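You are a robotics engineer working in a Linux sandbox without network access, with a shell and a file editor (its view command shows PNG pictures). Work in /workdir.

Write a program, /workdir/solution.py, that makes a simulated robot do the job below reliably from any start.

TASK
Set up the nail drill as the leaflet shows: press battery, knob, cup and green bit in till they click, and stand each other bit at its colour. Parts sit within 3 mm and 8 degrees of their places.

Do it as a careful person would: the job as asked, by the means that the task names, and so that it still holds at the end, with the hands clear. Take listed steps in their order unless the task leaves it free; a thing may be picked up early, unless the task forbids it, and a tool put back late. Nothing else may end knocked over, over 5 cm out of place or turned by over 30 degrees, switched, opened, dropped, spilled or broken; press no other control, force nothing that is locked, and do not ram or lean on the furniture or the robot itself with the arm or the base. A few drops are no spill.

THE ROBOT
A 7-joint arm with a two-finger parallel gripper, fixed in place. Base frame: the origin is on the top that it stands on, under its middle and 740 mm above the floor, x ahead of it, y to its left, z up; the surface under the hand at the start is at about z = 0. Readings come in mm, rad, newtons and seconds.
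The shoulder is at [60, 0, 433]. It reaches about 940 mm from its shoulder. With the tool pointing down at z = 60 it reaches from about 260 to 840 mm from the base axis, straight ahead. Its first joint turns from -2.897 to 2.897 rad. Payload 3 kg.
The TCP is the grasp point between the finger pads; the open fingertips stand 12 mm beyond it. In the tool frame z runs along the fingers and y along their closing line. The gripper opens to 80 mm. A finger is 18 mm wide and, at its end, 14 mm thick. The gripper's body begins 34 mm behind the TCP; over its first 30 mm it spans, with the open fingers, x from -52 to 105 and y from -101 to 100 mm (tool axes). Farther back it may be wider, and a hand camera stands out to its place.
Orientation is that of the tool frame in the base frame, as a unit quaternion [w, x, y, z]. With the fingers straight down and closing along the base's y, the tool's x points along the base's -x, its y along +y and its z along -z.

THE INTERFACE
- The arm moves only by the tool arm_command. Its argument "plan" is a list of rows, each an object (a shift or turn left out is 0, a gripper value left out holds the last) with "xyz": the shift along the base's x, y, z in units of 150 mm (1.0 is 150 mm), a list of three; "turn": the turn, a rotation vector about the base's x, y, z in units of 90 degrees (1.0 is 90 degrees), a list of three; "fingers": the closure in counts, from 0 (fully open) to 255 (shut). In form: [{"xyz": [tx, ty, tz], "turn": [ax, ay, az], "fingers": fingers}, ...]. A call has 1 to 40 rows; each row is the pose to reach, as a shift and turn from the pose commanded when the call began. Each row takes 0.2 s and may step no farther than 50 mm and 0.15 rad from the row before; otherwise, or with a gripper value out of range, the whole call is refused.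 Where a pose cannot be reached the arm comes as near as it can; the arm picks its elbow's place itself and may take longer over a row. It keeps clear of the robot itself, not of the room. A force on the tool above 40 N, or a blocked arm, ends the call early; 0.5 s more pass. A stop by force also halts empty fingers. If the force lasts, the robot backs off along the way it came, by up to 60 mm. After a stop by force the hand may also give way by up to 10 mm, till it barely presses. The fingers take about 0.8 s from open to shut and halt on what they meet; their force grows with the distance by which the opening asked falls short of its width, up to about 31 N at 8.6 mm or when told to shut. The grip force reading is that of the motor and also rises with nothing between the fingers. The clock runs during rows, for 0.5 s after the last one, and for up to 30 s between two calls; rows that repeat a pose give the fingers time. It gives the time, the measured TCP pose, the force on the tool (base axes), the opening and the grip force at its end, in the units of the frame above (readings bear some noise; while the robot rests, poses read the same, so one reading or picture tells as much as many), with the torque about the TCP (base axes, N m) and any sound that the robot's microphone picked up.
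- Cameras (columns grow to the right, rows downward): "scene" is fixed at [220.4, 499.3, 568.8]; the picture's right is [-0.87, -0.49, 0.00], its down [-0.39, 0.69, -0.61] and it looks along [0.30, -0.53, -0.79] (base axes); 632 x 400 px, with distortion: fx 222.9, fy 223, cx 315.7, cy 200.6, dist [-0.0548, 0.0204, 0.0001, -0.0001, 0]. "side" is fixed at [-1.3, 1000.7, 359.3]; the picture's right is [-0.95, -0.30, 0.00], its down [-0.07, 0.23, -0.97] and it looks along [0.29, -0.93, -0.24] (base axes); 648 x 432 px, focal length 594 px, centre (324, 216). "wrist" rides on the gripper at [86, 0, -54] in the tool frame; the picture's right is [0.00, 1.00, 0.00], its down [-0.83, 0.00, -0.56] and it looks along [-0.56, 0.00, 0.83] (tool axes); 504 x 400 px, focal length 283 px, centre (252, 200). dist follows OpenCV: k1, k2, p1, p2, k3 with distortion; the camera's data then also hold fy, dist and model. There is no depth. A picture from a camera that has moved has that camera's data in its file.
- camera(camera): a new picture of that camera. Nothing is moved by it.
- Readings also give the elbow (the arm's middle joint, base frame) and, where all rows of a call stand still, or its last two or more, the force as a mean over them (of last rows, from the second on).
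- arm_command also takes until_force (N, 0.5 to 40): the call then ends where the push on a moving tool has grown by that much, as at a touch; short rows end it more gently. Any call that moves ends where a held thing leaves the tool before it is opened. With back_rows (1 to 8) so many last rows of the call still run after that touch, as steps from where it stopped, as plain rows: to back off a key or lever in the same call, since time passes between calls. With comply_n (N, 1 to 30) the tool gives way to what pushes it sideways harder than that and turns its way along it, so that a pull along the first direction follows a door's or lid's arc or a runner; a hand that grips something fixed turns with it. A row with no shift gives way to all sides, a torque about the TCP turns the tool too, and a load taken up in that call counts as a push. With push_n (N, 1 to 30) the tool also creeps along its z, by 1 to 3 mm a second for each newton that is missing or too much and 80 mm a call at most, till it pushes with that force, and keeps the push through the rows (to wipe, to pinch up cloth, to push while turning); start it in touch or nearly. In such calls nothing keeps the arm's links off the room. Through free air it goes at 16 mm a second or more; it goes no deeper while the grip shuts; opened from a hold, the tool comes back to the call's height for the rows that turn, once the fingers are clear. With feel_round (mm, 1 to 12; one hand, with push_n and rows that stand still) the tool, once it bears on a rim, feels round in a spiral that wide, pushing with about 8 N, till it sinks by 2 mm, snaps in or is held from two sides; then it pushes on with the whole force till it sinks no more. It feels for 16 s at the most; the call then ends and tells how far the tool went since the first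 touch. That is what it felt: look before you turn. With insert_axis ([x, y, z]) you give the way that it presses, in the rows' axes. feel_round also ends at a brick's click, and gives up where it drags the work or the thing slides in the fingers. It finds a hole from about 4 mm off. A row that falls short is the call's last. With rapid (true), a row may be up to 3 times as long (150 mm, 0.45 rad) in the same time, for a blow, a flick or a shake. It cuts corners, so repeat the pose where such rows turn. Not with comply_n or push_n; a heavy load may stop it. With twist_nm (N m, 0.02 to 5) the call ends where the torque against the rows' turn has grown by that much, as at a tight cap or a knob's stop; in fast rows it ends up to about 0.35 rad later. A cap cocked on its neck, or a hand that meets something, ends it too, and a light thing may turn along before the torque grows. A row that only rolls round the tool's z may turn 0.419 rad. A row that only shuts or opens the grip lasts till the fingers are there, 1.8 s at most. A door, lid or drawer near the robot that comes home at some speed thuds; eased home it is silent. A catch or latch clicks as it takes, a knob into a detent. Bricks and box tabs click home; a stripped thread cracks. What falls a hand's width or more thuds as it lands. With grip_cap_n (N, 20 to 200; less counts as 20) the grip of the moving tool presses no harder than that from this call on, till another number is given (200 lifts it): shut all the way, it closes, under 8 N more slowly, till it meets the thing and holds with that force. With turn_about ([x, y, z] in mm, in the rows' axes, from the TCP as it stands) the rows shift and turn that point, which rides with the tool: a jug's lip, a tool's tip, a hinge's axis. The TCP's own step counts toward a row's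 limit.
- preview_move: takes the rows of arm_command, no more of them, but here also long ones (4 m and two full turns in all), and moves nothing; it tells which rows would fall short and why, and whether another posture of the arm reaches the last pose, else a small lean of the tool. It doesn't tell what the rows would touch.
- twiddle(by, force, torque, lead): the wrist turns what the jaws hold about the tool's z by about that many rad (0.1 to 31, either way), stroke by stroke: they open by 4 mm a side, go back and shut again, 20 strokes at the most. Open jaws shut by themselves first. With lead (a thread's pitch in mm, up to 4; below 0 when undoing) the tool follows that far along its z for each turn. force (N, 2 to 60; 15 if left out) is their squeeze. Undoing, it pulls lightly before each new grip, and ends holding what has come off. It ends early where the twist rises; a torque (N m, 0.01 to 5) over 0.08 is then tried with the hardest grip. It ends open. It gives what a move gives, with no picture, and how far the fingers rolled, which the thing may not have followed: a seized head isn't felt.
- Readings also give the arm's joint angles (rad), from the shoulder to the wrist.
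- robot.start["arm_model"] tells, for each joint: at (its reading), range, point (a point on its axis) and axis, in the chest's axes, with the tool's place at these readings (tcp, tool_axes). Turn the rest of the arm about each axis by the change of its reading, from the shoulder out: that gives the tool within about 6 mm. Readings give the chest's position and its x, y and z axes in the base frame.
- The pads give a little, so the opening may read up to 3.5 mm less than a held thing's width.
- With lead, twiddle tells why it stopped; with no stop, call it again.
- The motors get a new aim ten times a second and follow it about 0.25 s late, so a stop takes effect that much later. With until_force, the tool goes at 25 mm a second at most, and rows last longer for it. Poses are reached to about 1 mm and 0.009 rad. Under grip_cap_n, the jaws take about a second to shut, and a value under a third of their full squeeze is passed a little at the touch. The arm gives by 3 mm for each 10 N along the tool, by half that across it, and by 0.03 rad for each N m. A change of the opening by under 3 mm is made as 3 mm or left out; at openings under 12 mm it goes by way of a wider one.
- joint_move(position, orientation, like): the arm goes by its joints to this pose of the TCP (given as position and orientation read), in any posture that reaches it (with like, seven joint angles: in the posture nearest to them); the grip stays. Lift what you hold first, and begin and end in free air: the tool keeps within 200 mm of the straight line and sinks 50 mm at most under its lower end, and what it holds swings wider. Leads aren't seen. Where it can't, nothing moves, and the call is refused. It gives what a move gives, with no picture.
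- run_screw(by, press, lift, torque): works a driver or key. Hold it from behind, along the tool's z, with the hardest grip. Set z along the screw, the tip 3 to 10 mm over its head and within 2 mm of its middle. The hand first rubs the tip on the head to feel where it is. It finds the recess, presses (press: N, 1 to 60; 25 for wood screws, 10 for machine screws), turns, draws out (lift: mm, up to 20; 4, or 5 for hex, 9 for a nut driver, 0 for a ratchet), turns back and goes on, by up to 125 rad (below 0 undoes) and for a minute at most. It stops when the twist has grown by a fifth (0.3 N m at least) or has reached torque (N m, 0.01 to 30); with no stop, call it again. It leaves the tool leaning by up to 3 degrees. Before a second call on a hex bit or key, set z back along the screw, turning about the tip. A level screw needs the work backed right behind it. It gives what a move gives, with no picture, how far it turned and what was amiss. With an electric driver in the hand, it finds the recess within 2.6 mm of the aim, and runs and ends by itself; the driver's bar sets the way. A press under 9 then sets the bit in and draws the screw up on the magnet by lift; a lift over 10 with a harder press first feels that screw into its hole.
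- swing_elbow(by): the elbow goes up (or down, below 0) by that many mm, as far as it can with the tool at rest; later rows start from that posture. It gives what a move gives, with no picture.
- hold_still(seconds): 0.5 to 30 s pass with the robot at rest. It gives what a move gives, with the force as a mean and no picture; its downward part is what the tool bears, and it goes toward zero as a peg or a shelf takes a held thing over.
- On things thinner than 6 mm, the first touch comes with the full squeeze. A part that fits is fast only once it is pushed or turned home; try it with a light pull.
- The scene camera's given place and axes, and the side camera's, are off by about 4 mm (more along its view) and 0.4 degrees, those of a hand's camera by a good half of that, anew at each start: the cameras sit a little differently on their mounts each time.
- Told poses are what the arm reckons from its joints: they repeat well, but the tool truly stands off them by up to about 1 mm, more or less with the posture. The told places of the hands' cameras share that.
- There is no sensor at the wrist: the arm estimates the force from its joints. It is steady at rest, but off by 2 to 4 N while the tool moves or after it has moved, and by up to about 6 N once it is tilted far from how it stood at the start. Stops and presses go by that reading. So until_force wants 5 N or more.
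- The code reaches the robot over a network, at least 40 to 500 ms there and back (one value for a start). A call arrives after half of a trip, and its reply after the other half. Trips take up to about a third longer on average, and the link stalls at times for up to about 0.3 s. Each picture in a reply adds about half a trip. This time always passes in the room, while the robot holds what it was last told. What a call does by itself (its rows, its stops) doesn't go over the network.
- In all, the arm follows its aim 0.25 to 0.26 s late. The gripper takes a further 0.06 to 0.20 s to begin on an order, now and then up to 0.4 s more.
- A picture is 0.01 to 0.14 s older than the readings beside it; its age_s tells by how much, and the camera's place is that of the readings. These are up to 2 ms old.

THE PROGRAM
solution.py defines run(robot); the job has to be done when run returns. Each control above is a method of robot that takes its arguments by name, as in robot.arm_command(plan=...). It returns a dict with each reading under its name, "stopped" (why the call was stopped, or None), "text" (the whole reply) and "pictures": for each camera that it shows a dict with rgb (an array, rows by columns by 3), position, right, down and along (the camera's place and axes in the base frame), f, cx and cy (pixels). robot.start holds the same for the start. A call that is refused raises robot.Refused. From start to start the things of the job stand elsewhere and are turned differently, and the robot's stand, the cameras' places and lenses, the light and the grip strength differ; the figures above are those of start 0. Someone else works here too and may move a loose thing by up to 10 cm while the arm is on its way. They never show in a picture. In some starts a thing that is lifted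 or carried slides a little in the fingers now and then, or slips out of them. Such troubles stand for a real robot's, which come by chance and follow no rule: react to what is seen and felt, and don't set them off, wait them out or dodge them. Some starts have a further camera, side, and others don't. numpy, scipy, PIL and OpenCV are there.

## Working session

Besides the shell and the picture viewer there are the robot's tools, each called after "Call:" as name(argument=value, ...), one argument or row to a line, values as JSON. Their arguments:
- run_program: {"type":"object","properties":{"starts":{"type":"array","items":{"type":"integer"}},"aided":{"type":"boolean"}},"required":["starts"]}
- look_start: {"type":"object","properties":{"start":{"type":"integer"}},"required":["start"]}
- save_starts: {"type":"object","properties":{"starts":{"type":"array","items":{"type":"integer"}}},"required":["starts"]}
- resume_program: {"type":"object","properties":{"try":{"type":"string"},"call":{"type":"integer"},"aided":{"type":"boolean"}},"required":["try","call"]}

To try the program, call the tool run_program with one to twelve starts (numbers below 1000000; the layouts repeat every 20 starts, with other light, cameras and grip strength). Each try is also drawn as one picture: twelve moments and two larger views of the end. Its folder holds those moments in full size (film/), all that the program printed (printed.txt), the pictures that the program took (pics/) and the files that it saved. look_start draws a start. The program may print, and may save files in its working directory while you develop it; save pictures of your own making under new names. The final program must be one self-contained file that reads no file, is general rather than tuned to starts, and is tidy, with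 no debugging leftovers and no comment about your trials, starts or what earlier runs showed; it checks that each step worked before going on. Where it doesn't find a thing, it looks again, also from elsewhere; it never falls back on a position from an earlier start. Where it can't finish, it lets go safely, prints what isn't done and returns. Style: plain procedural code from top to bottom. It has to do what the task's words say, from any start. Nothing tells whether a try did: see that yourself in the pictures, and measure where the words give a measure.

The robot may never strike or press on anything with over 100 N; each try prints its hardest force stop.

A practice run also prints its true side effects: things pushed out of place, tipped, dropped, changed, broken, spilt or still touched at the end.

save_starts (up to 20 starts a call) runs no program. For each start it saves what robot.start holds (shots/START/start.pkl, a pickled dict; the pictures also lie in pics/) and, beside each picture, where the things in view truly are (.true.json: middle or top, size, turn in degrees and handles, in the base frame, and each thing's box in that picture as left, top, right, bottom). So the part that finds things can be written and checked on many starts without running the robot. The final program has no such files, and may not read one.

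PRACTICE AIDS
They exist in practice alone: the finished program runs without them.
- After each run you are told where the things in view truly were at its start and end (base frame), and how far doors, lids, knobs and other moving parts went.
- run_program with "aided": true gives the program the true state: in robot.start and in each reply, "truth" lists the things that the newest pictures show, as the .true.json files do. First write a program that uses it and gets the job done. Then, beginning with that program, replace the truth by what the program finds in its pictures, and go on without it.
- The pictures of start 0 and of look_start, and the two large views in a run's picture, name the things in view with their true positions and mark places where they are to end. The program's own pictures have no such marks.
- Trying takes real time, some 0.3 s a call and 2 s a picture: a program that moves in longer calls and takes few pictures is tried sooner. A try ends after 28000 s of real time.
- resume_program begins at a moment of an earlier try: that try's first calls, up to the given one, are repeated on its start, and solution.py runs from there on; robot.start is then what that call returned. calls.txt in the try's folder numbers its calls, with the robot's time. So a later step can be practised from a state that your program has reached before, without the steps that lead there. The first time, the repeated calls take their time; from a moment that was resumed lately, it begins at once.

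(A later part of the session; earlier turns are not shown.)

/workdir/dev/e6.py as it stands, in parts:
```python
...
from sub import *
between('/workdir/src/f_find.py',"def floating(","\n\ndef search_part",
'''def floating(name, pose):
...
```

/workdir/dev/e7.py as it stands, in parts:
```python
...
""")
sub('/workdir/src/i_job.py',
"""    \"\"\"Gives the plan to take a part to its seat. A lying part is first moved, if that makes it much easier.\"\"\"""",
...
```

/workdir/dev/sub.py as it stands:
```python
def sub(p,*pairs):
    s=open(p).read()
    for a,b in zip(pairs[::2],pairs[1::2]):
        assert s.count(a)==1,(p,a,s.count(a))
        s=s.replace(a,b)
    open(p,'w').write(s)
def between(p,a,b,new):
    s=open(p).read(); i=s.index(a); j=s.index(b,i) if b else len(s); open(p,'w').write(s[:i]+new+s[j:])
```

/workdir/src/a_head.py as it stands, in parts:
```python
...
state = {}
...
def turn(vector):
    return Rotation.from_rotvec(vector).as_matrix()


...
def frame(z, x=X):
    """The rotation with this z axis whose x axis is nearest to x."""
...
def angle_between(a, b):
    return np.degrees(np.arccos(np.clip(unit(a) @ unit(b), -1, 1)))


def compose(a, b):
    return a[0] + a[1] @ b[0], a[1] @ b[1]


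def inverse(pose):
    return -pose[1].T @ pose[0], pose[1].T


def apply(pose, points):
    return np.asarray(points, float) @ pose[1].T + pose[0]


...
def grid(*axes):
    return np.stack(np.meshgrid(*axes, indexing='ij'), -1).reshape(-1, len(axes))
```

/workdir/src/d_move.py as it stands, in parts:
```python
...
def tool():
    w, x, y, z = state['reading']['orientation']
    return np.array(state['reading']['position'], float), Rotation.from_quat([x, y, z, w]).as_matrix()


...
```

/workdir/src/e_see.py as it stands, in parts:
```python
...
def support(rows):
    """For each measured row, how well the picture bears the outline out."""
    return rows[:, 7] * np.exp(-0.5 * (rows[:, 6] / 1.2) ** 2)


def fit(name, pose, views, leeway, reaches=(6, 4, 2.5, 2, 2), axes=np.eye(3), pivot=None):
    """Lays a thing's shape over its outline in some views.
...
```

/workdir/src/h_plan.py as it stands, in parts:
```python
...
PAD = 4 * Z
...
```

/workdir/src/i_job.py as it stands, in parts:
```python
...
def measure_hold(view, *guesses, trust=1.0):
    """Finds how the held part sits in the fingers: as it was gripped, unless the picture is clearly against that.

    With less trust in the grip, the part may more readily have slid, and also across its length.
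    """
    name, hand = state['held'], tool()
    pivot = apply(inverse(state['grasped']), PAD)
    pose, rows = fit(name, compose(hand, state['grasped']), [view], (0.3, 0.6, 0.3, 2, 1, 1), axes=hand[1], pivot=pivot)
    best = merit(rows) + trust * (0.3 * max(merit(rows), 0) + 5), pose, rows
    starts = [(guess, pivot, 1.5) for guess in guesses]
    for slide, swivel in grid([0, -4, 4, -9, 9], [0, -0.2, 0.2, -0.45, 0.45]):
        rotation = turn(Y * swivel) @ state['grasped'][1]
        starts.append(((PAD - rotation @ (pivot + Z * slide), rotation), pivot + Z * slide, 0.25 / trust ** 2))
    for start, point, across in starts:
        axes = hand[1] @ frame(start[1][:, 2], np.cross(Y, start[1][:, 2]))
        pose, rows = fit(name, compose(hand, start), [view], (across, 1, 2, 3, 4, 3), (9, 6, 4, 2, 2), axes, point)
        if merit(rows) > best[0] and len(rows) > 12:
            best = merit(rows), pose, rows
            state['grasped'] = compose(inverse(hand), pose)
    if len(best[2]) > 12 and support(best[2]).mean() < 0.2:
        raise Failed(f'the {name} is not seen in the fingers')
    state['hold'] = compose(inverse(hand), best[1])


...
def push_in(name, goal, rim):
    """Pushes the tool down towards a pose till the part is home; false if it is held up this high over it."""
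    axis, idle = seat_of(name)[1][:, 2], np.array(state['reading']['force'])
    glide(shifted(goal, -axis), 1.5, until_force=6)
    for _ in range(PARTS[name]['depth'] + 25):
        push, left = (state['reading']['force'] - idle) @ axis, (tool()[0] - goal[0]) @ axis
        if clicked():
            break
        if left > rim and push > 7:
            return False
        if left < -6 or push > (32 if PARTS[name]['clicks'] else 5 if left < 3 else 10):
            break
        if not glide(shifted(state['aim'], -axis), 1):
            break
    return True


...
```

```bash
cd /workdir; cat src/e_see.py; cat dev/t55.py; cat dev/x_debug.py; cat dev/build.sh
```

```text
# ---------------------------------------------------------------- seeing

# Hue, its leeway, and the saturations at which the colour begins to count and counts in full.
HUES = {'red': (358, 10, 0.38, 0.55), 'pink': (346, 24, 0.15, 0.26), 'orange': (22, 10, 0.26, 0.36),
        'yellow': (51, 12, 0.42, 0.6), 'green': (135, 30, 0.3, 0.5), 'blue': (232, 22, 0.25, 0.45),
        'wood': (43, 17, 0.12, 0.2)}


def ramp(value, none, full):
    return np.clip((value - none) / (full - none), 0, 1)


def light_level(image):
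    """For each pixel, how bright the brighter things around it are."""
    value = cv2.medianBlur(image.max(2), 5)
    return cv2.GaussianBlur(cv2.dilate(value, np.ones((35, 35))), (0, 0), 10) + 0.01


def snapshot():
    """A picture of the hand's camera, with what is needed to measure in it."""
    picture = state['robot'].camera(camera='wrist')['pictures']['wrist']
    image = np.asarray(picture['rgb'], np.float32) / 255
    axes = Rotation.from_matrix(np.array([picture['right'], picture['down'], picture['along']]).T).as_matrix()
    return dict(image=image, level=light_level(image), told=(np.array(picture['position'], float), axes),
                focal=picture['f'], centre=np.array([picture['cx'], picture['cy']]) - 0.5, gap=gap(),
                held={state['held']: compose(tool(), state['hold'])} if state['held'] else {})


def eye_of(view):
    return compose(view['told'], state['mount'])


def project(view, points):
    local = apply(inverse(eye_of(view)), points)
    return view['focal'] * local[..., :2] / np.maximum(local[..., 2:], 1) + view['centre']


def rays(view, pixels):
    local = (np.asarray(pixels, float) - view['centre']) / view['focal']
    return unit(np.concatenate([local, np.ones_like(local[..., :1])], -1)) @ eye_of(view)[1].T


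def in_picture(view, pixels, border=3):
    return ((pixels > border) & (pixels < np.array(view['image'].shape[1::-1]) - 1 - border)).all(-1)


def sample(image, pixels):
    return cv2.remap(image, pixels.astype(np.float32), None, cv2.INTER_LINEAR, borderMode=cv2.BORDER_REPLICATE)


def likeness(colour, rgb, level):
    """How much, from 0 to 1, the pixels of an image look like a colour."""
    rgb = rgb * state['balance'] + np.float32(0.004)
    hue, saturation, value = cv2.split(cv2.cvtColor(rgb, cv2.COLOR_RGB2HSV))
    if colour in HUES:
        middle, leeway, none, full = HUES[colour]
        like = ramp(abs((hue - middle + 180) % 360 - 180), 1.3 * leeway, 0.7 * leeway) * ramp(saturation, none, full)
        if colour in ('wood', 'pink'):
            like *= np.maximum(ramp(saturation, 0.58, 0.46), ramp(abs(hue - 330), 20, 14))
        return like * ramp(value, 0.04, 0.08)
    if colour == 'black':
        return ramp(value / level, 0.68, 0.45) * ramp(saturation, 0.55, 0.4)
    green = np.log(rgb[..., 1] ** 2 / (rgb[..., 0] * rgb[..., 2]))
    if colour == 'mat':
        return ramp(green, 0.09, 0.15) * ramp(abs(hue - 150), 85, 65) * ramp(saturation, 0.4, 0.3)
    return ramp(green, 0.18, 0.11) * ramp(saturation, 0.22, 0.14) * ramp(value / level, 0.25, 0.4)


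def picture_likeness(view, colour):
    return likeness(colour, cv2.GaussianBlur(view['image'], (0, 0), 0.8), view['level'])


FINGER = [piece('black', grid([-9, 9], [0, 14], [-5, TIP])),
          piece('metal', np.vstack([grid([-9, 9], [9, 14], [-2, TIP]), grid([-11, 11], [17, 28], [-24])])),
          piece('metal', np.vstack([grid([-11, 11], [17, 28], [-24]), grid([-12, 12], [0, 30], [-34])]))]
PLATE = piece('black', grid([-173, 173], [-173, 173], [-15, 15]))


def solids(view, *but):
    """What may stand in a view's way: (pose, piece, margin)."""
    hand = compose(eye_of(view), inverse(CAMERA))
    found = [(compose(hand, (Y * side * view['gap'] / 2, np.diag([side, side, 1.0]))), each, 0.7)
             for side in (1, -1) for each in FINGER]
    found.append((STAND[0][:2], PLATE, 3))
    return found + [(pose, each, 1 if name in PARTS else -1.2)
                    for name, pose in {**things, **view['held']}.items() if name not in but for each in SHAPES[name]]


def hidden(view, points, solids_):
    """Which points the camera cannot see because of these solids."""
    eye, blocked = eye_of(view)[0], np.zeros(len(points), bool)
    directions = unit(points - eye)
    for pose, each, margin in solids_:
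        middle = apply(pose, each['middle']) - eye
        aside = (middle @ middle) - np.maximum(directions @ middle, 0) ** 2
        near = np.flatnonzero(~blocked & (aside < (each['radius'] + 3) ** 2))
        if len(near):
            normals = each['planes'][:, :3] @ pose[1].T
            outside = normals @ (eye - pose[0]) + each['planes'][:, 3] - margin
            closing = (eye - points[near]) @ normals.T + 1e-9
            share = outside / closing
            enters = np.where(closing > 0, share, 0).max(1)
            blocked[near] = (enters < np.where(closing < 0, share, 1).min(1)) & (enters < 0.999)
    return blocked


def outline(name, pose, view, others):
    """The visible outline of a thing: for each piece its colour, points, their pixels and outward normals."""
    found = []
    for each in SHAPES[name]:
        corners = apply(pose, each['corners'])
        edge_on = np.ptp(each['corners'][:, 2]) < 1 and abs(unit(corners[0] - eye_of(view)[0]) @ pose[1][:, 2]) < 0.12
        if edge_on or (apply(inverse(eye_of(view)), corners)[:, 2] < 10).any():
            continue
        pixels = project(view, corners)
        hull = cv2.convexHull(pixels.astype(np.float32), returnPoints=False)[:, 0]
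        hull = np.r_[hull, hull[0]]
        sides = np.diff(pixels[hull], axis=0)
        along = np.r_[0, np.cumsum(np.linalg.norm(sides, axis=1))]
        marks = np.arange(0.5, along[-1], max(2, along[-1] / 160))
        points = np.stack([np.interp(marks, along, corners[hull, k]) for k in range(3)], 1)
        normals = unit(sides[np.searchsorted(along, marks) - 1, ::-1] * (1, -1))
        pixels = project(view, points)
        own = [(pose, other, -0.05) for other in SHAPES[name] if other is not each]
        keep = in_picture(view, pixels) & (points[:, 2] > -3) & ~hidden(view, points, others + own)
        for beside, near in ((2, others + own), (-2, others)):
            alike = [(at, other, max(margin, 0)) for at, other, margin in near if other['colour'] == each['colour']]
            keep &= ~hidden(view, eye_of(view)[0] + 3000 * rays(view, pixels + beside * normals), alike)
        if keep.any():
            found.append((each['colour'], points[keep], pixels[keep], normals[keep]))
    return found


def nearest_edges(view, colour, pixels, normals, reach):
    """How far along each normal a colour ends in the picture, and how clearly (0 to 1)."""
    steps = np.arange(-reach - 4.5, reach + 2.6, 0.5)
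    line = pixels[:, None] + normals[:, None] * steps[:, None]
    rgb = sum(sample(view['image'], line + side * (normals[:, None, ::-1] * (1, -1))) for side in (-1, 0, 1)) / 3
    change = np.linalg.norm(rgb[:, 4:] - rgb[:, :-4], axis=2)
    before, here, after = change[:, 6:-4], change[:, 7:-3], change[:, 8:-2]
    clearness = ramp(here / (rgb[:, 9:-5].mean(2) + 0.1), 0.05, 0.3) * (here >= np.maximum(before, after))
    if colour in ('metal', 'hollow'):
        clearness *= 0.6
    else:
        like = likeness(colour, rgb, sample(view['level'], pixels[:, None]))
        if colour == 'grey':
            own = np.median(sample(view['image'], (pixels + pixels.mean(0))[None] / 2)[0], 0)
            like *= ramp(np.linalg.norm(rgb - own, axis=2) / (np.linalg.norm(own) + 0.1), 0.12, 0.05)
        clearness *= np.maximum(like[:, 5:-9], 0.8 * like[:, :-14]) * (1 - 0.8 * like[:, 13:-1])
    preference = clearness * here ** 0.3 * np.exp(-0.5 * (steps[9:-5] / reach) ** 2)
    best = np.arange(len(pixels)), preference.argmax(1)
    nudge = (after[best] - before[best]) / (4 * here[best] - 2 * before[best] - 2 * after[best] + 1e-6)
    return steps[9:-5][best[1]] + 0.5 * np.clip(nudge, -0.5, 0.5), clearness[best]


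def measure(name, pose, view, others, reach):
    """Compares a thing's outline with a picture.

    Gives rows of: the point (3), the pixels gained per mm that it moves (3), the pixels that are missing,
    how clear the edge is and the weight that the row deserves among its likes.
    """
    rows = [np.zeros((0, 9))]
    for colour, points, pixels, normals in outline(name, pose, view, others):
        missing, clearness = nearest_edges(view, colour, pixels, normals, reach)
        slant = -(normals * (pixels - view['centre'])).sum(1)
        depth = apply(inverse(eye_of(view)), points)[:, 2:]
        gain = np.c_[normals * view['focal'], slant] @ eye_of(view)[1].T / depth
        rows.append(np.c_[points, gain, missing, clearness, (normals @ normals.T > 0.9).sum(1) ** -0.6])
    return np.vstack(rows)


def firmness(rows, missing, reach):
    """The weights of measured rows in a fit, with little say for those that disagree."""
    return rows[:, 7] * rows[:, 8] / (1 + (missing / (0.25 * reach)) ** 2) / (0.2 * reach) ** 2


def support(rows):
    """For each measured row, how well the picture bears the outline out."""
    return rows[:, 7] * np.exp(-0.5 * (rows[:, 6] / 1.2) ** 2)


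def fit(name, pose, views, leeway, reaches=(6, 4, 2.5, 2, 2), axes=np.eye(3), pivot=None):
    """Lays a thing's shape over its outline in some views.

    leeway: how far it may shift (mm) and turn (degrees) along and about the axes. Gives the pose and its rows.
    """
    pivot = SHAPES[name][0]['middle'] if pivot is None else pivot
    stiffness = np.diag(np.r_[leeway[:3], np.radians(leeway[3:]), 0.3] ** -2.0)
    others = [solids(view, name) for view in views]
    start, change = pose, np.zeros(7)
    for reach in reaches:
        rows = np.vstack([measure(name, pose, view, rest, reach) for view, rest in zip(views, others)])
        levers = np.cross(rows[:, :3] - apply(pose, pivot), rows[:, 3:6])
        slopes = np.c_[rows[:, 3:6] @ axes, levers @ axes, np.ones(len(rows))]
        wanted = rows[:, 6] + slopes[:, :6] @ change[:6]
        for ease in (3, 1.5, 1):
            weighted = slopes.T * firmness(rows, (wanted - slopes @ change) / ease, reach)
            change = np.linalg.solve(weighted @ slopes + stiffness, weighted @ wanted)
        rotation = turn(axes @ change[3:6]) @ start[1]
        pose = apply(start, pivot) + axes @ change[:3] - rotation @ pivot, rotation
    rows[:, 6] = wanted - slopes @ change
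    return pose, rows


def calibrate(views):
    """Finds how the camera truly sits on the hand, and the dock's pose with it, from views of the dock."""
    stiffness = np.diag(np.array([2, 2, 4, 0.004, 0.004, 0.004, 20, 20, 0.5, 0.2]) ** -2.0)
    start, change, state['mount'] = things['dock'], np.zeros(10), upright(0, 0, 0)
    for reach in (9, 7, 5, 3, 2, 2):
        rows, slopes = [], []
        for view in views:
            own = measure('dock', things['dock'], view, solids(view, 'dock'), reach)
            own = own[own[:, 2] > things['dock'][0][2] - 1]
            (eye, axes), points, gain = eye_of(view), own[:, :3], own[:, 3:6]
            rows.append(own)
            slopes.append(np.c_[-gain @ axes, np.cross(eye - points, gain) @ axes,
                                gain, np.cross(points - things['dock'][0], gain)[:, 2]])
        rows, slopes = np.vstack(rows), np.vstack(slopes)
        wanted = rows[:, 6] + slopes @ change
        for ease in (3, 1.5, 1):
            weighted = slopes.T * firmness(rows, (wanted - slopes @ change) / ease, reach) / 4
            change = np.linalg.solve(weighted @ slopes + stiffness, weighted @ wanted)
        state['mount'] = change[:3], turn(change[3:6])
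        things['dock'] = start[0] + change[6:9], turn(Z * change[9]) @ start[1]
import pickle,numpy as np,itertools
O=pickle.load(open('/workdir/out/holdsE.pkl','rb'))
def run(col,rel,const,lam,mu,mix=0,show=False):
    errs=[];cs=[]
    for o in O:
        E=o['E']; m=E[:,5]*(1-mix)+4*E[:,6]*mix
        s=m-lam*E[:,2]-mu*abs(E[:,3]); s[E[:,4]<=12]=-99
        trust=0.4 if o['misses'] else 1
        s[0]=m[0]+trust*(rel*max(m[0],0)+const)
        b=s.argmax(); errs.append(E[b,0]); cs.append(E[b,1])
        if show and E[b,0]>5: print('  ',o['run'],o['k'],o['name'],o['misses'],b,E[b,:4].round(1))
    errs=np.array(errs); cs=np.array(cs); return (errs>4).sum(),(errs>6).sum(),(errs>9).sum(),(cs>3.5).sum(),round(errs.mean(),3)
print('now',run(5,.3,5,0,0,0,True))
R=[]
for mix,rel,const,lam,mu in itertools.product((0,.5,1),(0,.15,.3),(0,3,6),(0,.5,1,1.5,2.5),(0,.5)):
    r=run(5,rel,const,lam,mu,mix); R.append((r[0]+r[1]+2*r[2]+r[3]/2,r,mix,rel,const,lam,mu))
for r in sorted(R)[:14]: print(r)
b=sorted(R)[0]; run(5,*b[3:],b[2],True)


# ---- development wrapper (not part of the final program)
import pickle,time,traceback
np.set_printoptions(suppress=True,linewidth=170,precision=1)
LOG=open('log.txt','w'); COUNT=[0]; TRUTH={}
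def log(*a): print(f"{state['reading']['time_s']:.0f}s",*a,file=LOG,flush=True)
NAMES={44:'black',46:'yellow',47:'red',48:'blue',49:'green'}
def tname(t):
    n=t['name']
    if 'polishing' in n: return NAMES[int(t['size'][2])]
    if 'knob' not in n and 'drill' not in n and 'handpiece' not in n: return None
    for k in ('battery','knob','cup','handpiece','dock','leaflet','board'):
        if k in n: return k
class Spy:
    def __init__(s,r): s.r=r; s.n=0
    def __getattr__(s,k):
        f=getattr(s.r,k)
        if k in('start','Refused'): return f
        def g(**kw):
            s.n+=1
            try: r=f(**kw)
            except s.r.Refused as e: log('  REFUSED',k,e,np.round(kw.get('like',0),2).tolist(),'from',state['reading']['joint angles']); raise
            if k=='camera':
                for t in r.get('truth') or []:
                    if tname(t): TRUTH[tname(t)]=t
            elif r['stopped'] or r.get('heard'): log('  ',k,'call',s.n,'stopped:',r['stopped'],'heard:',r.get('heard'),'F',r['force'],'at',r['position'],'gap',r['finger_gap'])
            return r
        return g
_snapshot=snapshot
def snapshot():
    v=_snapshot(); COUNT[0]+=1; v['n']=COUNT[0]
    w=dict(v,image=(v['image']*255+.5).astype(np.uint8),level=None)
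    pickle.dump((w,dict(things),{k:x for k,x in state.items() if k not in('robot','reading')},{k:x for k,x in state['reading'].items() if k!='pictures'},dict(TRUTH)),open(f'v{COUNT[0]:03d}.pkl','wb'))
    return v
def err(name,pose):
    t=TRUTH.get(name)
    if not t: return ''
    c=middle_of(name,pose) if name!='dock' else pose[0]-Z*14
    return f"err {c-t['centre']} tilt {angle_between(pose[1][:,2],Z):.0f}:{t['tilt']}"
def hold_text():
    h=state['hold']; n=state['held']
    return f"grip@{apply(h,Z*PARTS[n]['grip'])} tip@{h[0]} slant {np.degrees(np.arctan2(-h[1][0,2],-h[1][2,2])):.1f} side {np.degrees(np.arcsin(h[1][1,2])):.1f} gap {gap()} {err(n,compose(tool(),h))}"
def wrap(name,after=None):
    f=globals()[name]
    def g(*a,**k):
        t=time.process_time()
        try: r=f(*a,**k)
        except Exception as e: log(name,a[0] if a and isinstance(a[0],str) else '','RAISED',repr(e),'v',COUNT[0],'call',state['robot'].n); raise
        log(name,a[0] if a and isinstance(a[0],str) else '',f'v{COUNT[0]} c{state["robot"].n} cpu{time.process_time()-t:.0f}',after(r,*a) if after else '')
        return r
    globals()[name]=g
wrap('inspect',lambda r,n,g:(r,err(n,things[n]) if r else g[0]))
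wrap('take_stock'); wrap('survey',lambda r:state['azimuths']); wrap('measure_dock',lambda r:f"{state['mount'][0]} {err('dock',things['dock'])}")
wrap('refine',lambda r,n,v:f"{r[0]} {err(n,r)}"); wrap('measure_hold',lambda r,v,*g:hold_text()+(' SLID' if r else ''))
def plan_text(r,n,p=None):
    p=p or things[n]
    if not r or p is not things[n]: return bool(r)
    h=compose(inverse(r['stance']),p)
    return f"cost {r['cost']:.1f} slant {np.degrees(np.arctan2(-h[1][0,2],-h[1][2,2])):.0f} skew {np.degrees(np.arcsin(h[1][1,2])):.0f} at {r['stance'][0]} open {r['opening']:.0f} q {r['posture']} goal {r['goal'][0]}"
wrap('plan_pick',lambda r,n,p,*a:plan_text(r,n,p)); wrap('plan_drag',lambda r,n:r and f"{r['stance'][0]} z {r['stance'][1][:,2]} shift {r['shift']}"); wrap('drag'); wrap('prepare')
wrap('push_in',lambda r,n,g,rim:f"{r} left {(tool()[0]-g[0])} F {state['reading']['force']} {state['heard']}")
wrap('offset_from_seat',lambda r,n,v:f"{r} {err(n,seat_of(n))}"); wrap('pick'); wrap('place'); wrap('put_down'); wrap('press')
_mh=measure_hold
def measure_hold(v,*g,**k):
    a=state['grasped']; before=f"grasped grip@{apply(a,Z*PARTS[state['held']]['grip'])} tip@{a[0]}"
    if g: log('  ',before)
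    _mh(v,*g,**k)
    if a is not state['grasped']: log('   SLID from',before)
_note=note
def note(reply,aim):
    d=np.array(reply['position'])-aim[0]
    if not reply['stopped'] and np.linalg.norm(d)>3 and np.linalg.norm(reply['force'])<7: log('   SHORT',d,'call',state['robot'].n,reply['text'][:200].replace('\n',' '))
    return _note(reply,aim)
_run=run
def run(robot):
    try: _run(Spy(robot))
    except Exception: traceback.print_exc(file=LOG); print('CRASH',traceback.format_exc()[-600:])
    print('cpu',round(time.process_time()),'pictures',COUNT[0]); LOG.close()
#!/bin/bash
cd /workdir
if [ "$1" = final ]; then cat src/*.py > solution.py; else cat src/*.py dev/x_debug.py > solution.py; fi
python -m py_compile solution.py && wc -l solution.py
```

```bash
cd /workdir; grep -l holdsE dev/*.py; cat $(grep -l holdsE dev/*.py | head -1); cat src/f_find.py | head -40; cat dev/sub.py
```

```text
dev/t54.py
dev/t55.py
exec(open('/workdir/dev/lib.py').read())
O=rd('/workdir/out/holds0.pkl')+rd('/workdir/out/holds1.pkl')
O=[o for o in O if not (o['name']=='battery' and o['T']['tilt']>170) and not (o['run'].endswith('264') and o['name']=='battery') and not (o['name']=='blue' and o['run'][-3:] in('275','315'))]
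for o in O:
    n=o['name']; T=o['T']; g=compose(o['hand'],o['g']); o['E']=[]
    for p,r in o['C']:
        sup=r[:,1]*np.exp(-.5*(r[:,0]/1.2)**2); w=r[:,2]
        h=compose(inverse(o['hand']),p); slide=(apply(inverse(h),PAD)-apply(inverse(o['g']),PAD))[2]
        o['E'].append((abs(angle_between(p[1][:,2],Z)-T['tilt']),np.linalg.norm(middle_of(n,p)-T['centre']),angle_between(p[1][:,2],g[1][:,2]),slide,len(r),(sup-.22).sum(),((sup-.22)*w).sum(),w.sum()))
    o['E']=np.array(o['E'])
pickle.dump([{k:v for k,v in o.items() if k!='C'} for o in O],open('/workdir/out/holdsE.pkl','wb'))
print(len(O))
real=[o for o in O if o['E'][0,0]>4 or o['E'][0,1]>3.5]
for o in real:
    E=o['E']; b=E[:,5].argmax(); c=E[:,6].argmax()
    print(o['run'],o['k'],o['name'],'m',o['misses'],f"sl {slant_of(o['g']):.0f}",'base',E[0,[0,1,5,6]].round(1),'best',E[b,[0,1,2,3,5]].round(1),'bestw',E[c,[0,1,2,3,6]].round(1))


# ---------------------------------------------------------------- finding things in pictures

CELL = 4.0
PLAN_X, PLAN_Y = np.arange(-500, 1000, CELL), np.arange(-900, 1000, CELL)


def around(length, width):
    """Points on the outline of a rectangle."""
    points = grid(np.linspace(-1, 1, 5), np.linspace(-1, 1, 7))
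    return points[abs(points).max(1) == 1] * (length / 2, width / 2)


# What tells the large things from above: the height of their origin, then (colour, height, places, weight).
BOARD_MARKS = 20, [('wood', 20, around(152, 222), 1), ('wood', 20, around(80, 110), 0.5),
                   ('mat', 0, around(200, 270), 1)]
MARKS = {
    'leaflet': (0, [('mat', 0, grid([-14], np.linspace(-200, 200, 11)), 1), ('mat', 0, grid([0], [-228, 228]), 1.5)]
                + [('white', z, grid([z * 0.577], np.linspace(-200, 200, 9)), 1) for z in (12, 80, 160)]),
    'dock': (40, [('white', 40, around(150, 96), 0.4), ('mat', 0, around(220, 160), 0.3), ('pink', 40, [(56, 22)], 4)]
             + [(colour, 40, [at], 4) for colour, at in RINGS.items()]),
    'first board': BOARD_MARKS,
    'second board': BOARD_MARKS}


def balance_colours(views):
    """Sets the white balance by the pale green mat."""
    logs = np.log(np.vstack([cv2.blur(view['image'], (5, 5))[::4, ::4].reshape(-1, 3) for view in views]) + 0.004)
    tints = (logs - logs[:, 1:2])[(abs(logs[:, 0] - logs[:, 2]) < 0.25) & (logs[:, 1] > -1.5)]
    green = -tints.sum(1)
    mat = np.median(tints[green > np.percentile(green, 70)], 0)
    for _ in range(8):
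        mat = tints[np.linalg.norm(tints - mat, axis=1) < 0.04].mean(0)
    state['balance'] = (np.exp(-mat) * (0.87, 1, 0.93)).astype(np.float32)


def uncovered(view, solids_):
    """A mask of the pixels that show none of these solids."""
    mask = np.ones(view['image'].shape[:2], np.float32)
def sub(p,*pairs):
    s=open(p).read()
    for a,b in zip(pairs[::2],pairs[1::2]):
        assert s.count(a)==1,(p,a,s.count(a))
        s=s.replace(a,b)
    open(p,'w').write(s)
def between(p,a,b,new):
    s=open(p).read(); i=s.index(a); j=s.index(b,i) if b else len(s); open(p,'w').write(s[:i]+new+s[j:])
```

```bash
cd /workdir; cat src/d_move.py src/g_look.py
```

```text
# ---------------------------------------------------------------- moving

def tool():
    w, x, y, z = state['reading']['orientation']
    return np.array(state['reading']['position'], float), Rotation.from_quat([x, y, z, w]).as_matrix()


def joints():
    return np.array(state['reading']['joint angles'], float)


def gap():
    return state['reading']['finger_gap']


def tool_at(posture):
    position, rotation = link_frames(posture[None])[6]
    return position[0], rotation[0]


def note(reply, aim):
    """Keeps a move's readings and the pose that the arm is now told to hold; true if the move ran to its end."""
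    state['reading'] = reply
    state['heard'] += str(reply.get('heard') or '')
    fell_short = np.linalg.norm(tool()[0] - aim[0]) > 3 + 0.5 * np.linalg.norm(reply['force'])
    state['aim'] = tool() if reply['stopped'] or fell_short else aim
    if state['held'] and gap() < 2:
        name, state['held'], state['lost'] = state['held'], None, True
        raise Failed(f'the {name} slipped out of the fingers')
    return not reply['stopped']


def glide(pose, step=10.0, **options):
    """Moves the tool straight to a pose, by this many mm a row."""
    position, rotation = state['aim']
    shift, twist = pose[0] - position, turn_between(rotation, pose[1])
    count = min(int(max(np.linalg.norm(shift) / step, np.linalg.norm(twist) / 0.1)) + 1, 40)
    rows = [{'xyz': (shift * share / 150).tolist(), 'turn': (twist * share / (np.pi / 2)).tolist()}
            for share in np.linspace(0, 1, count + 1)[1:]]
    return note(state['robot'].arm_command(plan=rows, **options), pose)


def feel_to(pose, step=5.0, force=8):
    """Moves the tool straight to a pose, with care; it has to arrive."""
    glide(pose, step, until_force=force)
    if np.linalg.norm(tool()[0] - pose[0]) > 2.5:
        raise Failed('the hand was held up on its way')


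def backed(pose, distance):
    """A pose of the tool drawn back along its fingers."""
    return shifted(pose, -pose[1][:, 2] * distance)


def set_fingers(opening):
    closure = int(np.clip(255 * (1 - opening / 80), 0, 255))
    note(state['robot'].arm_command(plan=[{'fingers': closure}] * 3), state['aim'])


def spare_room(postures_, blocks):
    """For each posture, how far the arm, the hand and what it holds stay from the obstacles."""
    poses = link_frames(postures_)[6]
    spare = np.minimum(hand_clearance(poses, gap(), blocks), arm_clearance(postures_, blocks))
    if state['held']:
        half = size_of(state['held']) * (0.5, 0.5, 1)
        points = apply(state['hold'], shell(-half * (1, 1, 0), half, 12))
        spare = np.minimum(spare, clearance(carried(poses, points), 0, blocks))
    return spare


def easy_postures(pose):
    """The postures for a pose that keep well off the joints' limits, and off those that the arm did not get to."""
    found = postures(pose)
    for missed in state['missed']:
        found = found[abs(found - missed).max(1) > 0.35]
    return found[limit_room(found) > 0.1]


def between(start, end, step):
    """Postures on the straight way from one to another, no more than a step apart."""
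    return np.linspace(start, end, int(abs(end - start).max() / step) + 2)[1:]


def is_clear(start, end, room):
    """Whether the straight way by the joints stays high and off all things, but near the ends of the whole journey."""
    path, (ends, groups) = between(start, end, 0.025), room
    tips = link_frames(path)[6][0]
    apart = tips[:, None] - ends
    if (tips[:, 2] < np.minimum(110, (ends[:, 2] - 5 + np.linalg.norm(apart[..., :2], axis=2)).min(1))).any():
        return False
    for blocks, margin, spares in groups:
        needed = np.minimum(margin, (spares - 2 + margin / 200 * np.linalg.norm(apart, axis=2)).min(1))
        if not all((spare_room(path[k::4], blocks) > needed[k::4]).all() for k in range(min(4, len(path)))):
            return False
    return True


def climb(posture, room):
    """Postures that lead up from one by short clear steps, each to where there is most room."""
    found, blocks = [posture], obstacles()
    for count in range(12):
        steps = found[-1] + dice.normal(0, 0.04 + 0.015 * count, (150, 7))
        steps = np.clip(steps, JOINT_LOW + 0.06, JOINT_HIGH - 0.06)
        heights = np.minimum(link_frames(steps)[6][0][:, 2], 380)
        ranks = np.argsort(3 * strain(steps) - 2 * spare_room(steps, blocks) - heights)
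        found.append(next((step for step in steps[ranks[:12]] if is_clear(found[-1], step, room)), found[-1]))
    return found


def find_way(start, goal, margin):
    """Postures between which the arm goes straight from one posture to another; None if it finds no way."""
    ends = np.array([start, goal])
    groups = (loose_blocks(), margin), (fixed_blocks(), margin / 2)
    room = link_frames(ends)[6][0], [(blocks, width, spare_room(ends, blocks)) for blocks, width in groups]
    if is_clear(start, goal, room):
        return [start, goal]
    up, down = climb(start, room), climb(goal, room)[::-1]
    for spread in np.linspace(0, 1, 80):
        middle = (up[-1] + down[0]) / 2
        folded = np.array([middle[0] + middle[2], -0.3, 0, 2.5, 0, 1, middle[6]])
        middle += (folded - middle) * dice.uniform(0, spread) + dice.normal(0, 0.3 * spread, 7)
        middle = np.clip(middle, JOINT_LOW + 0.1, JOINT_HIGH - 0.1)
        if is_clear(up[-1], middle, room) and is_clear(middle, down[0], room):
            way, rest = [start], up[1:] + [middle] + down
            while rest:
                last = next((k for k in range(len(rest) - 1, 0, -1) if is_clear(way[-1], rest[k], room)), 0)
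                way, rest = way + [rest[last]], rest[last + 1:]
            return way
    return None


def travel(goal):
    """Takes the arm to a posture by a clear way; false if it finds none."""
    for margin in (39, 39, 28, 18):
        way = find_way(joints(), goal, margin)
        if way and all(swing(posture) for a, b in zip(way, way[1:]) for posture in between(a, b, 1.0)):
            return True
    return False


def swing(posture, halvings=3):
    """Moves straight by the joints; a move that is refused is made in halves."""
    pose = tool_at(posture)
    x, y, z, w = Rotation.from_matrix(pose[1]).as_quat()
    try:
        reply = state['robot'].joint_move(position=pose[0].tolist(), orientation=[w, x, y, z], like=posture.tolist())
    except state['robot'].Refused:
        return halvings > 0 and swing((joints() + posture) / 2, halvings - 1) and swing(posture, halvings - 1)
    return note(reply, pose)


# ---------------------------------------------------------------- looking about

def camera_pose(eye, along, down):
    """The tool's pose that has its camera at a place, looking one way."""
    return compose((eye, frame(along, np.cross(down, along))), inverse(CAMERA))


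def overview(azimuth, radius=215, height=490, lean=0.33):
    """A picture from high above the mat, in a list that is empty if the arm cannot get there."""
    outward = heading(np.radians(azimuth))
    eye = SHOULDER * (1, 1, 0) + radius * outward + height * Z
    found = easy_postures(camera_pose(eye, lean * outward - Z, outward))
    return [snapshot()] if len(found) and travel(found[strain(found).argmin()]) else []


def first_survey():
    """Pictures of the whole mat. They also tell the colours' balance and where walls may be."""
    views = [view for azimuth in state['azimuths'] for view in overview(azimuth)]
    if not views:
        raise Failed('the arm could not rise to look about')
    balance_colours(views)
    for farther in ((-55, -90, -125), (85, 120)):
        for azimuth in farther:
            state['mat'] = mat_edges(views)
            if inside_mat(SHOULDER + 430 * heading(np.radians(azimuth))) < 0:
                break
            views += overview(azimuth)
            state['azimuths'].append(azimuth)
    state['mat'] = mat_edges(views)
    state['walls'] = walls_round_mat()
    return views


def survey():
    """Pictures of the whole mat, from other places each time."""
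    if not state['walls']:
        return first_survey()
    views = []
    for azimuth in sorted(state['azimuths']):
        views += overview(*dice.uniform((azimuth - 12, 190, 440, 0.1), (azimuth + 12, 290, 500, 0.35)))
    return views


def views_of(point, distance, count, *but, face=Z):
    """Pictures of a place from different sides, past all but these things, and not edge-on to a face."""
    views, blocks, screens = [], obstacles() + [LOW_AIR], obstacles(*but)
    for _ in range(count):
        choices = []
        for _ in range(250):
            sides, farther = heading(dice.uniform(0, 2 * np.pi, 2)), dice.uniform() ** 2
            along = unit(sides[0] * dice.uniform(0.2, 1) - Z)
            eye = point - along * distance * (1 + farther)
            found = easy_postures(camera_pose(eye, along, sides[1]))
            if len(found) and clearance(np.linspace(point - 25 * along, eye, 20)[None], 6, screens)[0] > 0:
                alike = sum(max(0, 1 - angle_between(along, eye_of(view)[1][:, 2]) / 50) for view in views)
                costs = strain(found) + 0.1 * ((found - joints()) ** 2).sum(1) + 6 * alike + 4 * farther
                costs += 25 * max(0.45 - abs(along @ face), 0)
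                choices.append((costs.min(), found[costs.argmin()]))
        for _, posture in sorted(choices, key=lambda each: each[0]):
            if spare_room(posture[None], blocks)[0] > 20 and travel(posture):
                views.append(snapshot())
                break
    if not views:
        raise Failed('the camera could not get near')
    return views


def is_gone(name, views):
    """Whether views show that a thing is no longer where it was."""
    rows = fit(name, things[name], views, (3, 3, 1.5, 2, 2, 2), (10, 6, 3, 2))[1]
    return len(rows) > (25 if name in PARTS else 45) and support(rows).mean() < 0.15


def lose(name):
    """Forgets where a thing is, so that it will be looked for again."""
    things.pop(name)
    state['seated'] = [each for each in state['seated'] if each != name]
    state['lost'] = True
    raise Failed(f'the {name} is not where it was')


def look():
    """A picture that has to agree with what is known of the things in it."""
    view = snapshot()
    for name in things:
        below = unit(middle_of(name, things[name]) - eye_of(view)[0])[2] < -0.2
        if below and name not in state['seated'] and state['alarms'].count(name) < 3 and is_gone(name, [view]):
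            state['alarms'].append(name)
            lose(name)
    return view


def refine(name, views):
    """Improves the pose of a thing from views near by."""
    leeway, pivot = (2, 2, 1, 2, 2, 2), None
    if name in MARKS:
        leeway = 0.7, 0.7, 0.4, 0.01, 0.01, 0.5
    elif name in state['seated']:
        leeway, pivot = (0.4, 0.4, 0.5, 1.5, 1.5, 1), np.zeros(3)
    elif name in ('battery', 'knob') and things[name][1][2, 2] > 0.995:
        leeway = 2, 2, 1, 0.2, 0.2, 2
    pose, rows = fit(name, things[name], views, leeway, pivot=pivot)
    if len(rows) < 12 or support(rows).mean() < 0.2:
        lose(name)
    return pose


def settled(name, pose, views):
    """A part's pose made to agree with how such a part stands or lies."""
    def grounded(rotation):
        turned = apply(pose, middle) - rotation @ middle, rotation
        return shifted(turned, -Z * min(floating(name, turned), key=abs))

    middle = SHAPES[name][0]['middle']
    if abs(floating(name, pose)).min() > 4:
        return pose
    if pose[1][2, 2] > 0.985:
        lean = 2 if name in RINGS else 0.3
        return fit(name, grounded(frame(Z, pose[1][:, 0])), views, (2, 2, 0.2, lean, lean, 3))[0]
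    pose = fit(name, grounded(pose[1]), views, (2, 2, 0.3, 3, 3, 3))[0]
    on_side = lying(name, unit(pose[1][:, 2] * (1, 1, 0)))
    return grounded(on_side if name != 'battery' and angle_between(on_side[:, 2], pose[1][:, 2]) < 4 else pose[1])


def inspect(name, guess):
    """Looks closely at where a part seems to be; true if it is found there or near by."""
    for _ in range(2):
        things[name] = guess
        face = guess[1][:, 1] if name == 'battery' else Z
        views = views_of(middle_of(name, guess), 130 + 0.6 * size_of(name)[2], 2, name, face=face)
        found = search_part(name, views, 2, [guess])
        if found and found[0][0] > 18:
            things[name] = settled(name, found[0][1], views)
            if not any(is_gone(name, [view]) for view in views):
                return True
        found = search_part(name, views[-1:], 2)
        if not found or found[0][0] < 12:
            break
        guess = found[0][1]
    del things[name]
    return False


def track_down(name, guesses, views):
    """Looks closely at a part's likely places; then, as glare may spoil some views, at what single views suggest."""
    for guess in guesses[:3]:
        if inspect(name, guess):
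            return
    found = sorted((each for view in views for each in search_part(name, [view], 4)), key=lambda each: -each[0])
    fresh = [pose for _, pose in found
             if all(np.linalg.norm(middle_of(name, pose) - middle_of(name, guess)) > 30 for guess in guesses[:3])]
    for guess in fresh[:2]:
        if inspect(name, guess):
            return


def offset_from_seat(name, views):
    """How far the views show a part to stand over its seat; None if they don't show it there."""
    seat = seat_of(name)
    tried = [fit(name, shifted(seat, Z * rise), views, (0.6, 0.6, 4, 2, 2, 2), (9, 6, 4, 2, 2), pivot=np.zeros(3))
             for rise in (0, 5, 10)]
    pose, rows = max(tried, key=lambda each: merit(each[1]))
    if len(rows) > 12 and support(rows).mean() > 0.2 and angle_between(pose[1][:, 2], seat[1][:, 2]) < 8:
        if np.linalg.norm((pose[0] - seat[0])[:2]) < 2.5:
            return pose[0][2] - seat[0][2]
    return None


def inspect_seat(name):
    """Looks closely at a part's seat; true if the part is in it, if only part of the way."""
    if base_of(name) not in things:
        return False
    offset = offset_from_seat(name, views_of(middle_of(name, seat_of(name)), 150, 2, name, base_of(name)))
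    if offset is not None:
        things[name] = shifted(seat_of(name), Z * offset)
    return offset is not None


def move_with_dock():
    for name in PARTS:
        if name in state['seated'] and base_of(name) in things:
            things[name] = seat_of(name)


def measure_dock():
    """Measures the dock and what sits on it from near by. The first time, this also tells how the camera sits."""
    views = views_of(things['dock'][0], 190, 2 if state['calibrated'] else 6, 'dock', *state['seated'])
    if not state['calibrated']:
        calibrate(views)
    things['dock'] = refine('dock', views)
    if any(is_gone('dock', [view]) for view in views):
        lose('dock')
    state['calibrated'] = True
    move_with_dock()
    for name in state['seated']:
        if is_gone(name, views):
            lose(name)


def take_stock():
    """Finds all things whose places are not known, or no longer right."""
    state['doubted'] = [name for name in state['brought'] if name not in things and name != state['held']]
    views = survey()
    gone = [name for name in things if is_gone(name, views)]
    for name in set(gone) - set(state['seated']):
        del things[name]
    moved = [name for name in MARKS if name not in things]
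    for name in moved:
        things[name] = search_large(name, views)
    move_with_dock()
    guesses = {}
    for name in ('handpiece', 'cup', 'battery', 'knob', 'green', 'red', 'blue', 'yellow', 'black'):
        if name not in things and name != state['held']:
            guesses[name] = [pose for _, pose in search_part(name, views)]
            things.update({name: pose for pose in guesses[name][:1]})
    try:
        if 'dock' in moved or set(gone) & set(state['seated']):
            measure_dock()
        for name in set(moved) - {'dock'}:
            things[name] = fit(name, things[name], views, (5, 5, 0.2, 0.01, 0.01, 2))[0]
        for name in list(guesses):
            things.pop(name, None)
            if not (name in state['doubted'] and inspect_seat(name)):
                track_down(name, guesses[name], views)
            del guesses[name]
    finally:
        for name in guesses:
            things.pop(name, None)
    state['lost'], state['doubted'] = False, []
```

```bash
cd /workdir; python dev/t55.py | tail -50; grep -n "def merit" -A6 src/f_find.py
```

```text
   022_start269 88 black 0 13 [ 9.4  3.  12.9  0.5]
   022_start269 89 black 0 14 [26.8  7.1 25.3  4.8]
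   022_start278 54 knob 0 11 [7.  2.1 7.3 1.4]
   022_start278 55 knob 0 15 [27.5  4.  27.9  3.3]
   022_start278 56 knob 0 15 [28.4  3.2 28.6  2.9]
   032_start310 144 black 0 0 [6.5 1.8 3.7 0.2]
   032_start310 145 black 0 0 [ 7.1  1.9  3.6 -0.1]
   032_start310 146 black 1 0 [ 7.1  1.6  3.5 -0.1]
   032_start310 147 black 2 0 [6.7 2.2 3.2 0. ]
   033_start333 164 black 0 0 [6.2 1.7 0.4 0.2]
   033_start333 238 yellow 0 3 [ 8.9  2.5 11.2  0. ]
   033_start339 49 battery 1 1 [ 6.2  2.1  6.4 -1.5]
   034_start359 167 black 0 24 [10.4 10.5 30.2  6.1]
   034_start359 168 black 0 24 [ 7.7  9.4 27.   5.7]
   034_start359 170 black 2 24 [10.9 10.9 29.   5.7]
   034_start359 172 black 4 24 [ 6.1 10.5 27.4  5.5]
now (np.int64(37), np.int64(30), np.int64(9), np.int64(21), np.float64(0.941))
(np.float64(51.5), (np.int64(25), np.int64(17), np.int64(1), np.int64(15), np.float64(0.81)), 1, 0.15, 0, 1, 0)
(np.float64(51.5), (np.int64(26), np.int64(18), np.int64(1), np.int64(11), np.float64(0.818)), 1, 0.3, 0, 1, 0)
(np.float64(54.0), (np.int64(28), np.int64(14), np.int64(1), np.int64(20), np.float64(0.855)), 1, 0, 0, 1, 0)
(np.float64(54.5), (np.int64(25), np.int64(18), np.int64(3), np.int64(11), np.float64(0.82)), 0.5, 0.15, 3, 1, 0)
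(np.float64(54.5), (np.int64(26), np.int64(18), np.int64(2), np.int64(13), np.float64(0.823)), 1, 0, 6, 1, 0)
(np.float64(56.5), (np.int64(26), np.int64(18), np.int64(3), np.int64(13), np.float64(0.818)), 1, 0.15, 0, 1, 0.5)
(np.float64(56.5), (np.int64(26), np.int64(19), np.int64(3), np.int64(11), np.float64(0.826)), 0.5, 0.3, 0, 1, 0)
(np.float64(56.5), (np.int64(27), np.int64(19), np.int64(2), np.int64(13), np.float64(0.829)), 1, 0.15, 3, 1, 0)
(np.float64(57.0), (np.int64(26), np.int64(19), np.int64(3), np.int64(12), np.float64(0.816)), 0.5, 0.15, 0, 1, 0.5)
(np.float64(57.5), (np.int64(26), np.int64(19), np.int64(3), np.int64(13), np.float64(0.819)), 0.5, 0.15, 0, 1, 0)
(np.float64(58.0), (np.int64(26), np.int64(18), np.int64(3), np.int64(16), np.float64(0.821)), 1, 0.15, 0, 0.5, 0.5)
(np.float64(58.0), (np.int64(28), np.int64(17), np.int64(3), np.int64(14), np.float64(0.83)), 1, 0, 3, 1, 0.5)
(np.float64(58.5), (np.int64(26), np.int64(19), np.int64(3), np.int64(15), np.float64(0.825)), 1, 0.15, 3, 0.5, 0.5)
(np.float64(58.5), (np.int64(26), np.int64(19), np.int64(3), np.int64(15), np.float64(0.828)), 1, 0.3, 0, 0.5, 0.5)
   022_start263 94 black 0 0 [ 6.7  4.2  2.3 -0.1]
   022_start263 95 black 0 0 [ 6.6  4.   3.1 -0.4]
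   022_start263 96 black 0 0 [ 8.   4.9  2.8 -0.3]
   029_start280 104 blue 0 1 [5.8 3.6 6.4 1.3]
   029_start288 85 black 0 0 [7.8 2.2 0.3 0.1]
   034_start357 237 black 4 0 [11.5  3.8  4.2  0.8]
   034_start357 252 yellow 0 0 [5.8 1.3 0.6 0.1]
   034_start357 254 yellow 0 0 [ 6.5  1.4  0.7 -0.6]
   034_start357 255 yellow 0 0 [ 6.3  1.2  0.1 -0.2]
   022_start269 87 black 0 1 [6.8 3.3 3.  1.8]
   022_start269 88 black 0 11 [7.  2.3 1.6 1.8]
   022_start269 89 black 0 11 [7.5 3.4 7.1 1.3]
   022_start278 54 knob 0 2 [7.3 1.8 7.5 1.2]
   032_start310 144 black 0 0 [6.5 1.8 3.7 0.2]
   032_start310 145 black 0 0 [ 7.1  1.9  3.6 -0.1]
   032_start310 146 black 1 0 [ 7.1  1.6  3.5 -0.1]
   032_start310 147 black 2 0 [6.7 2.2 3.2 0. ]
   033_start333 164 black 0 0 [6.2 1.7 0.4 0.2]
   033_start339 49 battery 1 1 [ 6.2  2.1  6.4 -1.5]
83:def merit(rows):
84-    """How strongly pictures speak for a pose: borne out outline counts for it, the rest against it."""
85-    return (support(rows) - 0.22).sum()
86-
87-
88-def is_there(rows):
89-    return len(rows) > 12 and support(rows).mean() > 0.3
```

```bash
cd /workdir; cat > /tmp/e1.py <<'EOF'
exec(open('/workdir/dev/sub.py').read())
sub('/workdir/src/f_find.py','''    return (support(rows) - 0.22).sum()

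''','''    return (support(rows) - 0.22).sum()


def balanced_merit(rows):
    """Like merit, but the long sides of an outline count for little more than its ends."""
    return 4 * (support(rows) - 0.22) @ rows[:, 8]

''')
between('/workdir/src/i_job.py',"    name, hand = state['held'], tool()\n","    if len(best[2]) > 12 and",'''    name, hand, grasped = state['held'], tool(), state['grasped']
    pivot = apply(inverse(grasped), PAD)
    pose, rows = fit(name, compose(hand, grasped), [view], (0.3, 0.6, 0.3, 2, 1, 1), axes=hand[1], pivot=pivot)
    best = balanced_merit(rows) + 0.25 * trust * max(balanced_merit(rows), 0), pose, rows
    starts = [(guess, pivot, 1.5) for guess in guesses]
    for slide, swivel in grid([0, -4, 4, -9, 9], [0, -0.2, 0.2, -0.45, 0.45]):
        rotation = turn(Y * swivel) @ grasped[1]
        starts.append(((PAD - rotation @ (pivot + Z * slide), rotation), pivot + Z * slide, 0.25 / trust ** 2))
    for start, point, across in starts:
        axes = hand[1] @ frame(start[1][:, 2], np.cross(Y, start[1][:, 2]))
        pose, rows = fit(name, compose(hand, start), [view], (across, 1, 2, 3, 4, 3), (9, 6, 4, 2, 2), axes, point)
        score = balanced_merit(rows) - angle_between(pose[1][:, 2], hand[1] @ grasped[1][:, 2])
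        if score > best[0] and len(rows) > 12:
            best = score, pose, rows
            state['grasped'] = compose(inverse(hand), pose)
''')
sub('/workdir/src/i_job.py',"if left > rim and push > 7:","if left > rim and push > (14 if name == 'battery' else 7):")
EOF
python /tmp/e1.py; dev/build.sh; cat dev/brief.sh dev/lg.sh; sed -n 15,45p src/i_job.py
```

```text
1810 solution.py
#!/bin/bash
for s in "$@"; do echo "== $s"; /workdir/dev/lg.sh $s | grep "RAISED\|SHORT\|SLID\|drag\|put_down\|press\|push_in .* False\|(False\|stopped: [^N]\|heard: [^s]" | cut -c1-170; done
#!/bin/bash
# lg.sh START [from-pattern]
d=$(ls -d /workdir/runs/*_start$1 | tail -1)
sed -e 's/stopped: stopped in row \([0-9]*\): the force on the tool changed by as much as was asked; the commanded pose now lies on the row.s line, as far along as the tool got/TOUCH r\1/' -e 's/ heard: None//' -e 's/arm_command //' -e 's/ cpu[0-3] / /' -e 's/  */ /g' -e 's/\[ /[/g' $d/log.txt | grep -v "plan_pick .* True$" | uniq | awk "/${2:-.}/{f=1} f" | cut -c1-190
        state['missed'].append(plan['posture'])
        raise Failed('the arm found no way')


def measure_hold(view, *guesses, trust=1.0):
    """Finds how the held part sits in the fingers: as it was gripped, unless the picture is clearly against that.

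    With less trust in the grip, the part may more readily have slid, and also across its length.
    """
    name, hand, grasped = state['held'], tool(), state['grasped']
    pivot = apply(inverse(grasped), PAD)
    pose, rows = fit(name, compose(hand, grasped), [view], (0.3, 0.6, 0.3, 2, 1, 1), axes=hand[1], pivot=pivot)
    best = balanced_merit(rows) + 0.25 * trust * max(balanced_merit(rows), 0), pose, rows
    starts = [(guess, pivot, 1.5) for guess in guesses]
    for slide, swivel in grid([0, -4, 4, -9, 9], [0, -0.2, 0.2, -0.45, 0.45]):
        rotation = turn(Y * swivel) @ grasped[1]
        starts.append(((PAD - rotation @ (pivot + Z * slide), rotation), pivot + Z * slide, 0.25 / trust ** 2))
    for start, point, across in starts:
        axes = hand[1] @ frame(start[1][:, 2], np.cross(Y, start[1][:, 2]))
        pose, rows = fit(name, compose(hand, start), [view], (across, 1, 2, 3, 4, 3), (9, 6, 4, 2, 2), axes, point)
        score = balanced_merit(rows) - angle_between(pose[1][:, 2], hand[1] @ grasped[1][:, 2])
        if score > best[0] and len(rows) > 12:
            best = score, pose, rows
            state['grasped'] = compose(inverse(hand), pose)
    if len(best[2]) > 12 and support(best[2]).mean() < 0.2:
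        raise Failed(f'the {name} is not seen in the fingers')
    state['hold'] = compose(inverse(hand), best[1])


def pick(name, plan):
    """Takes a part and lifts it clear."""
```

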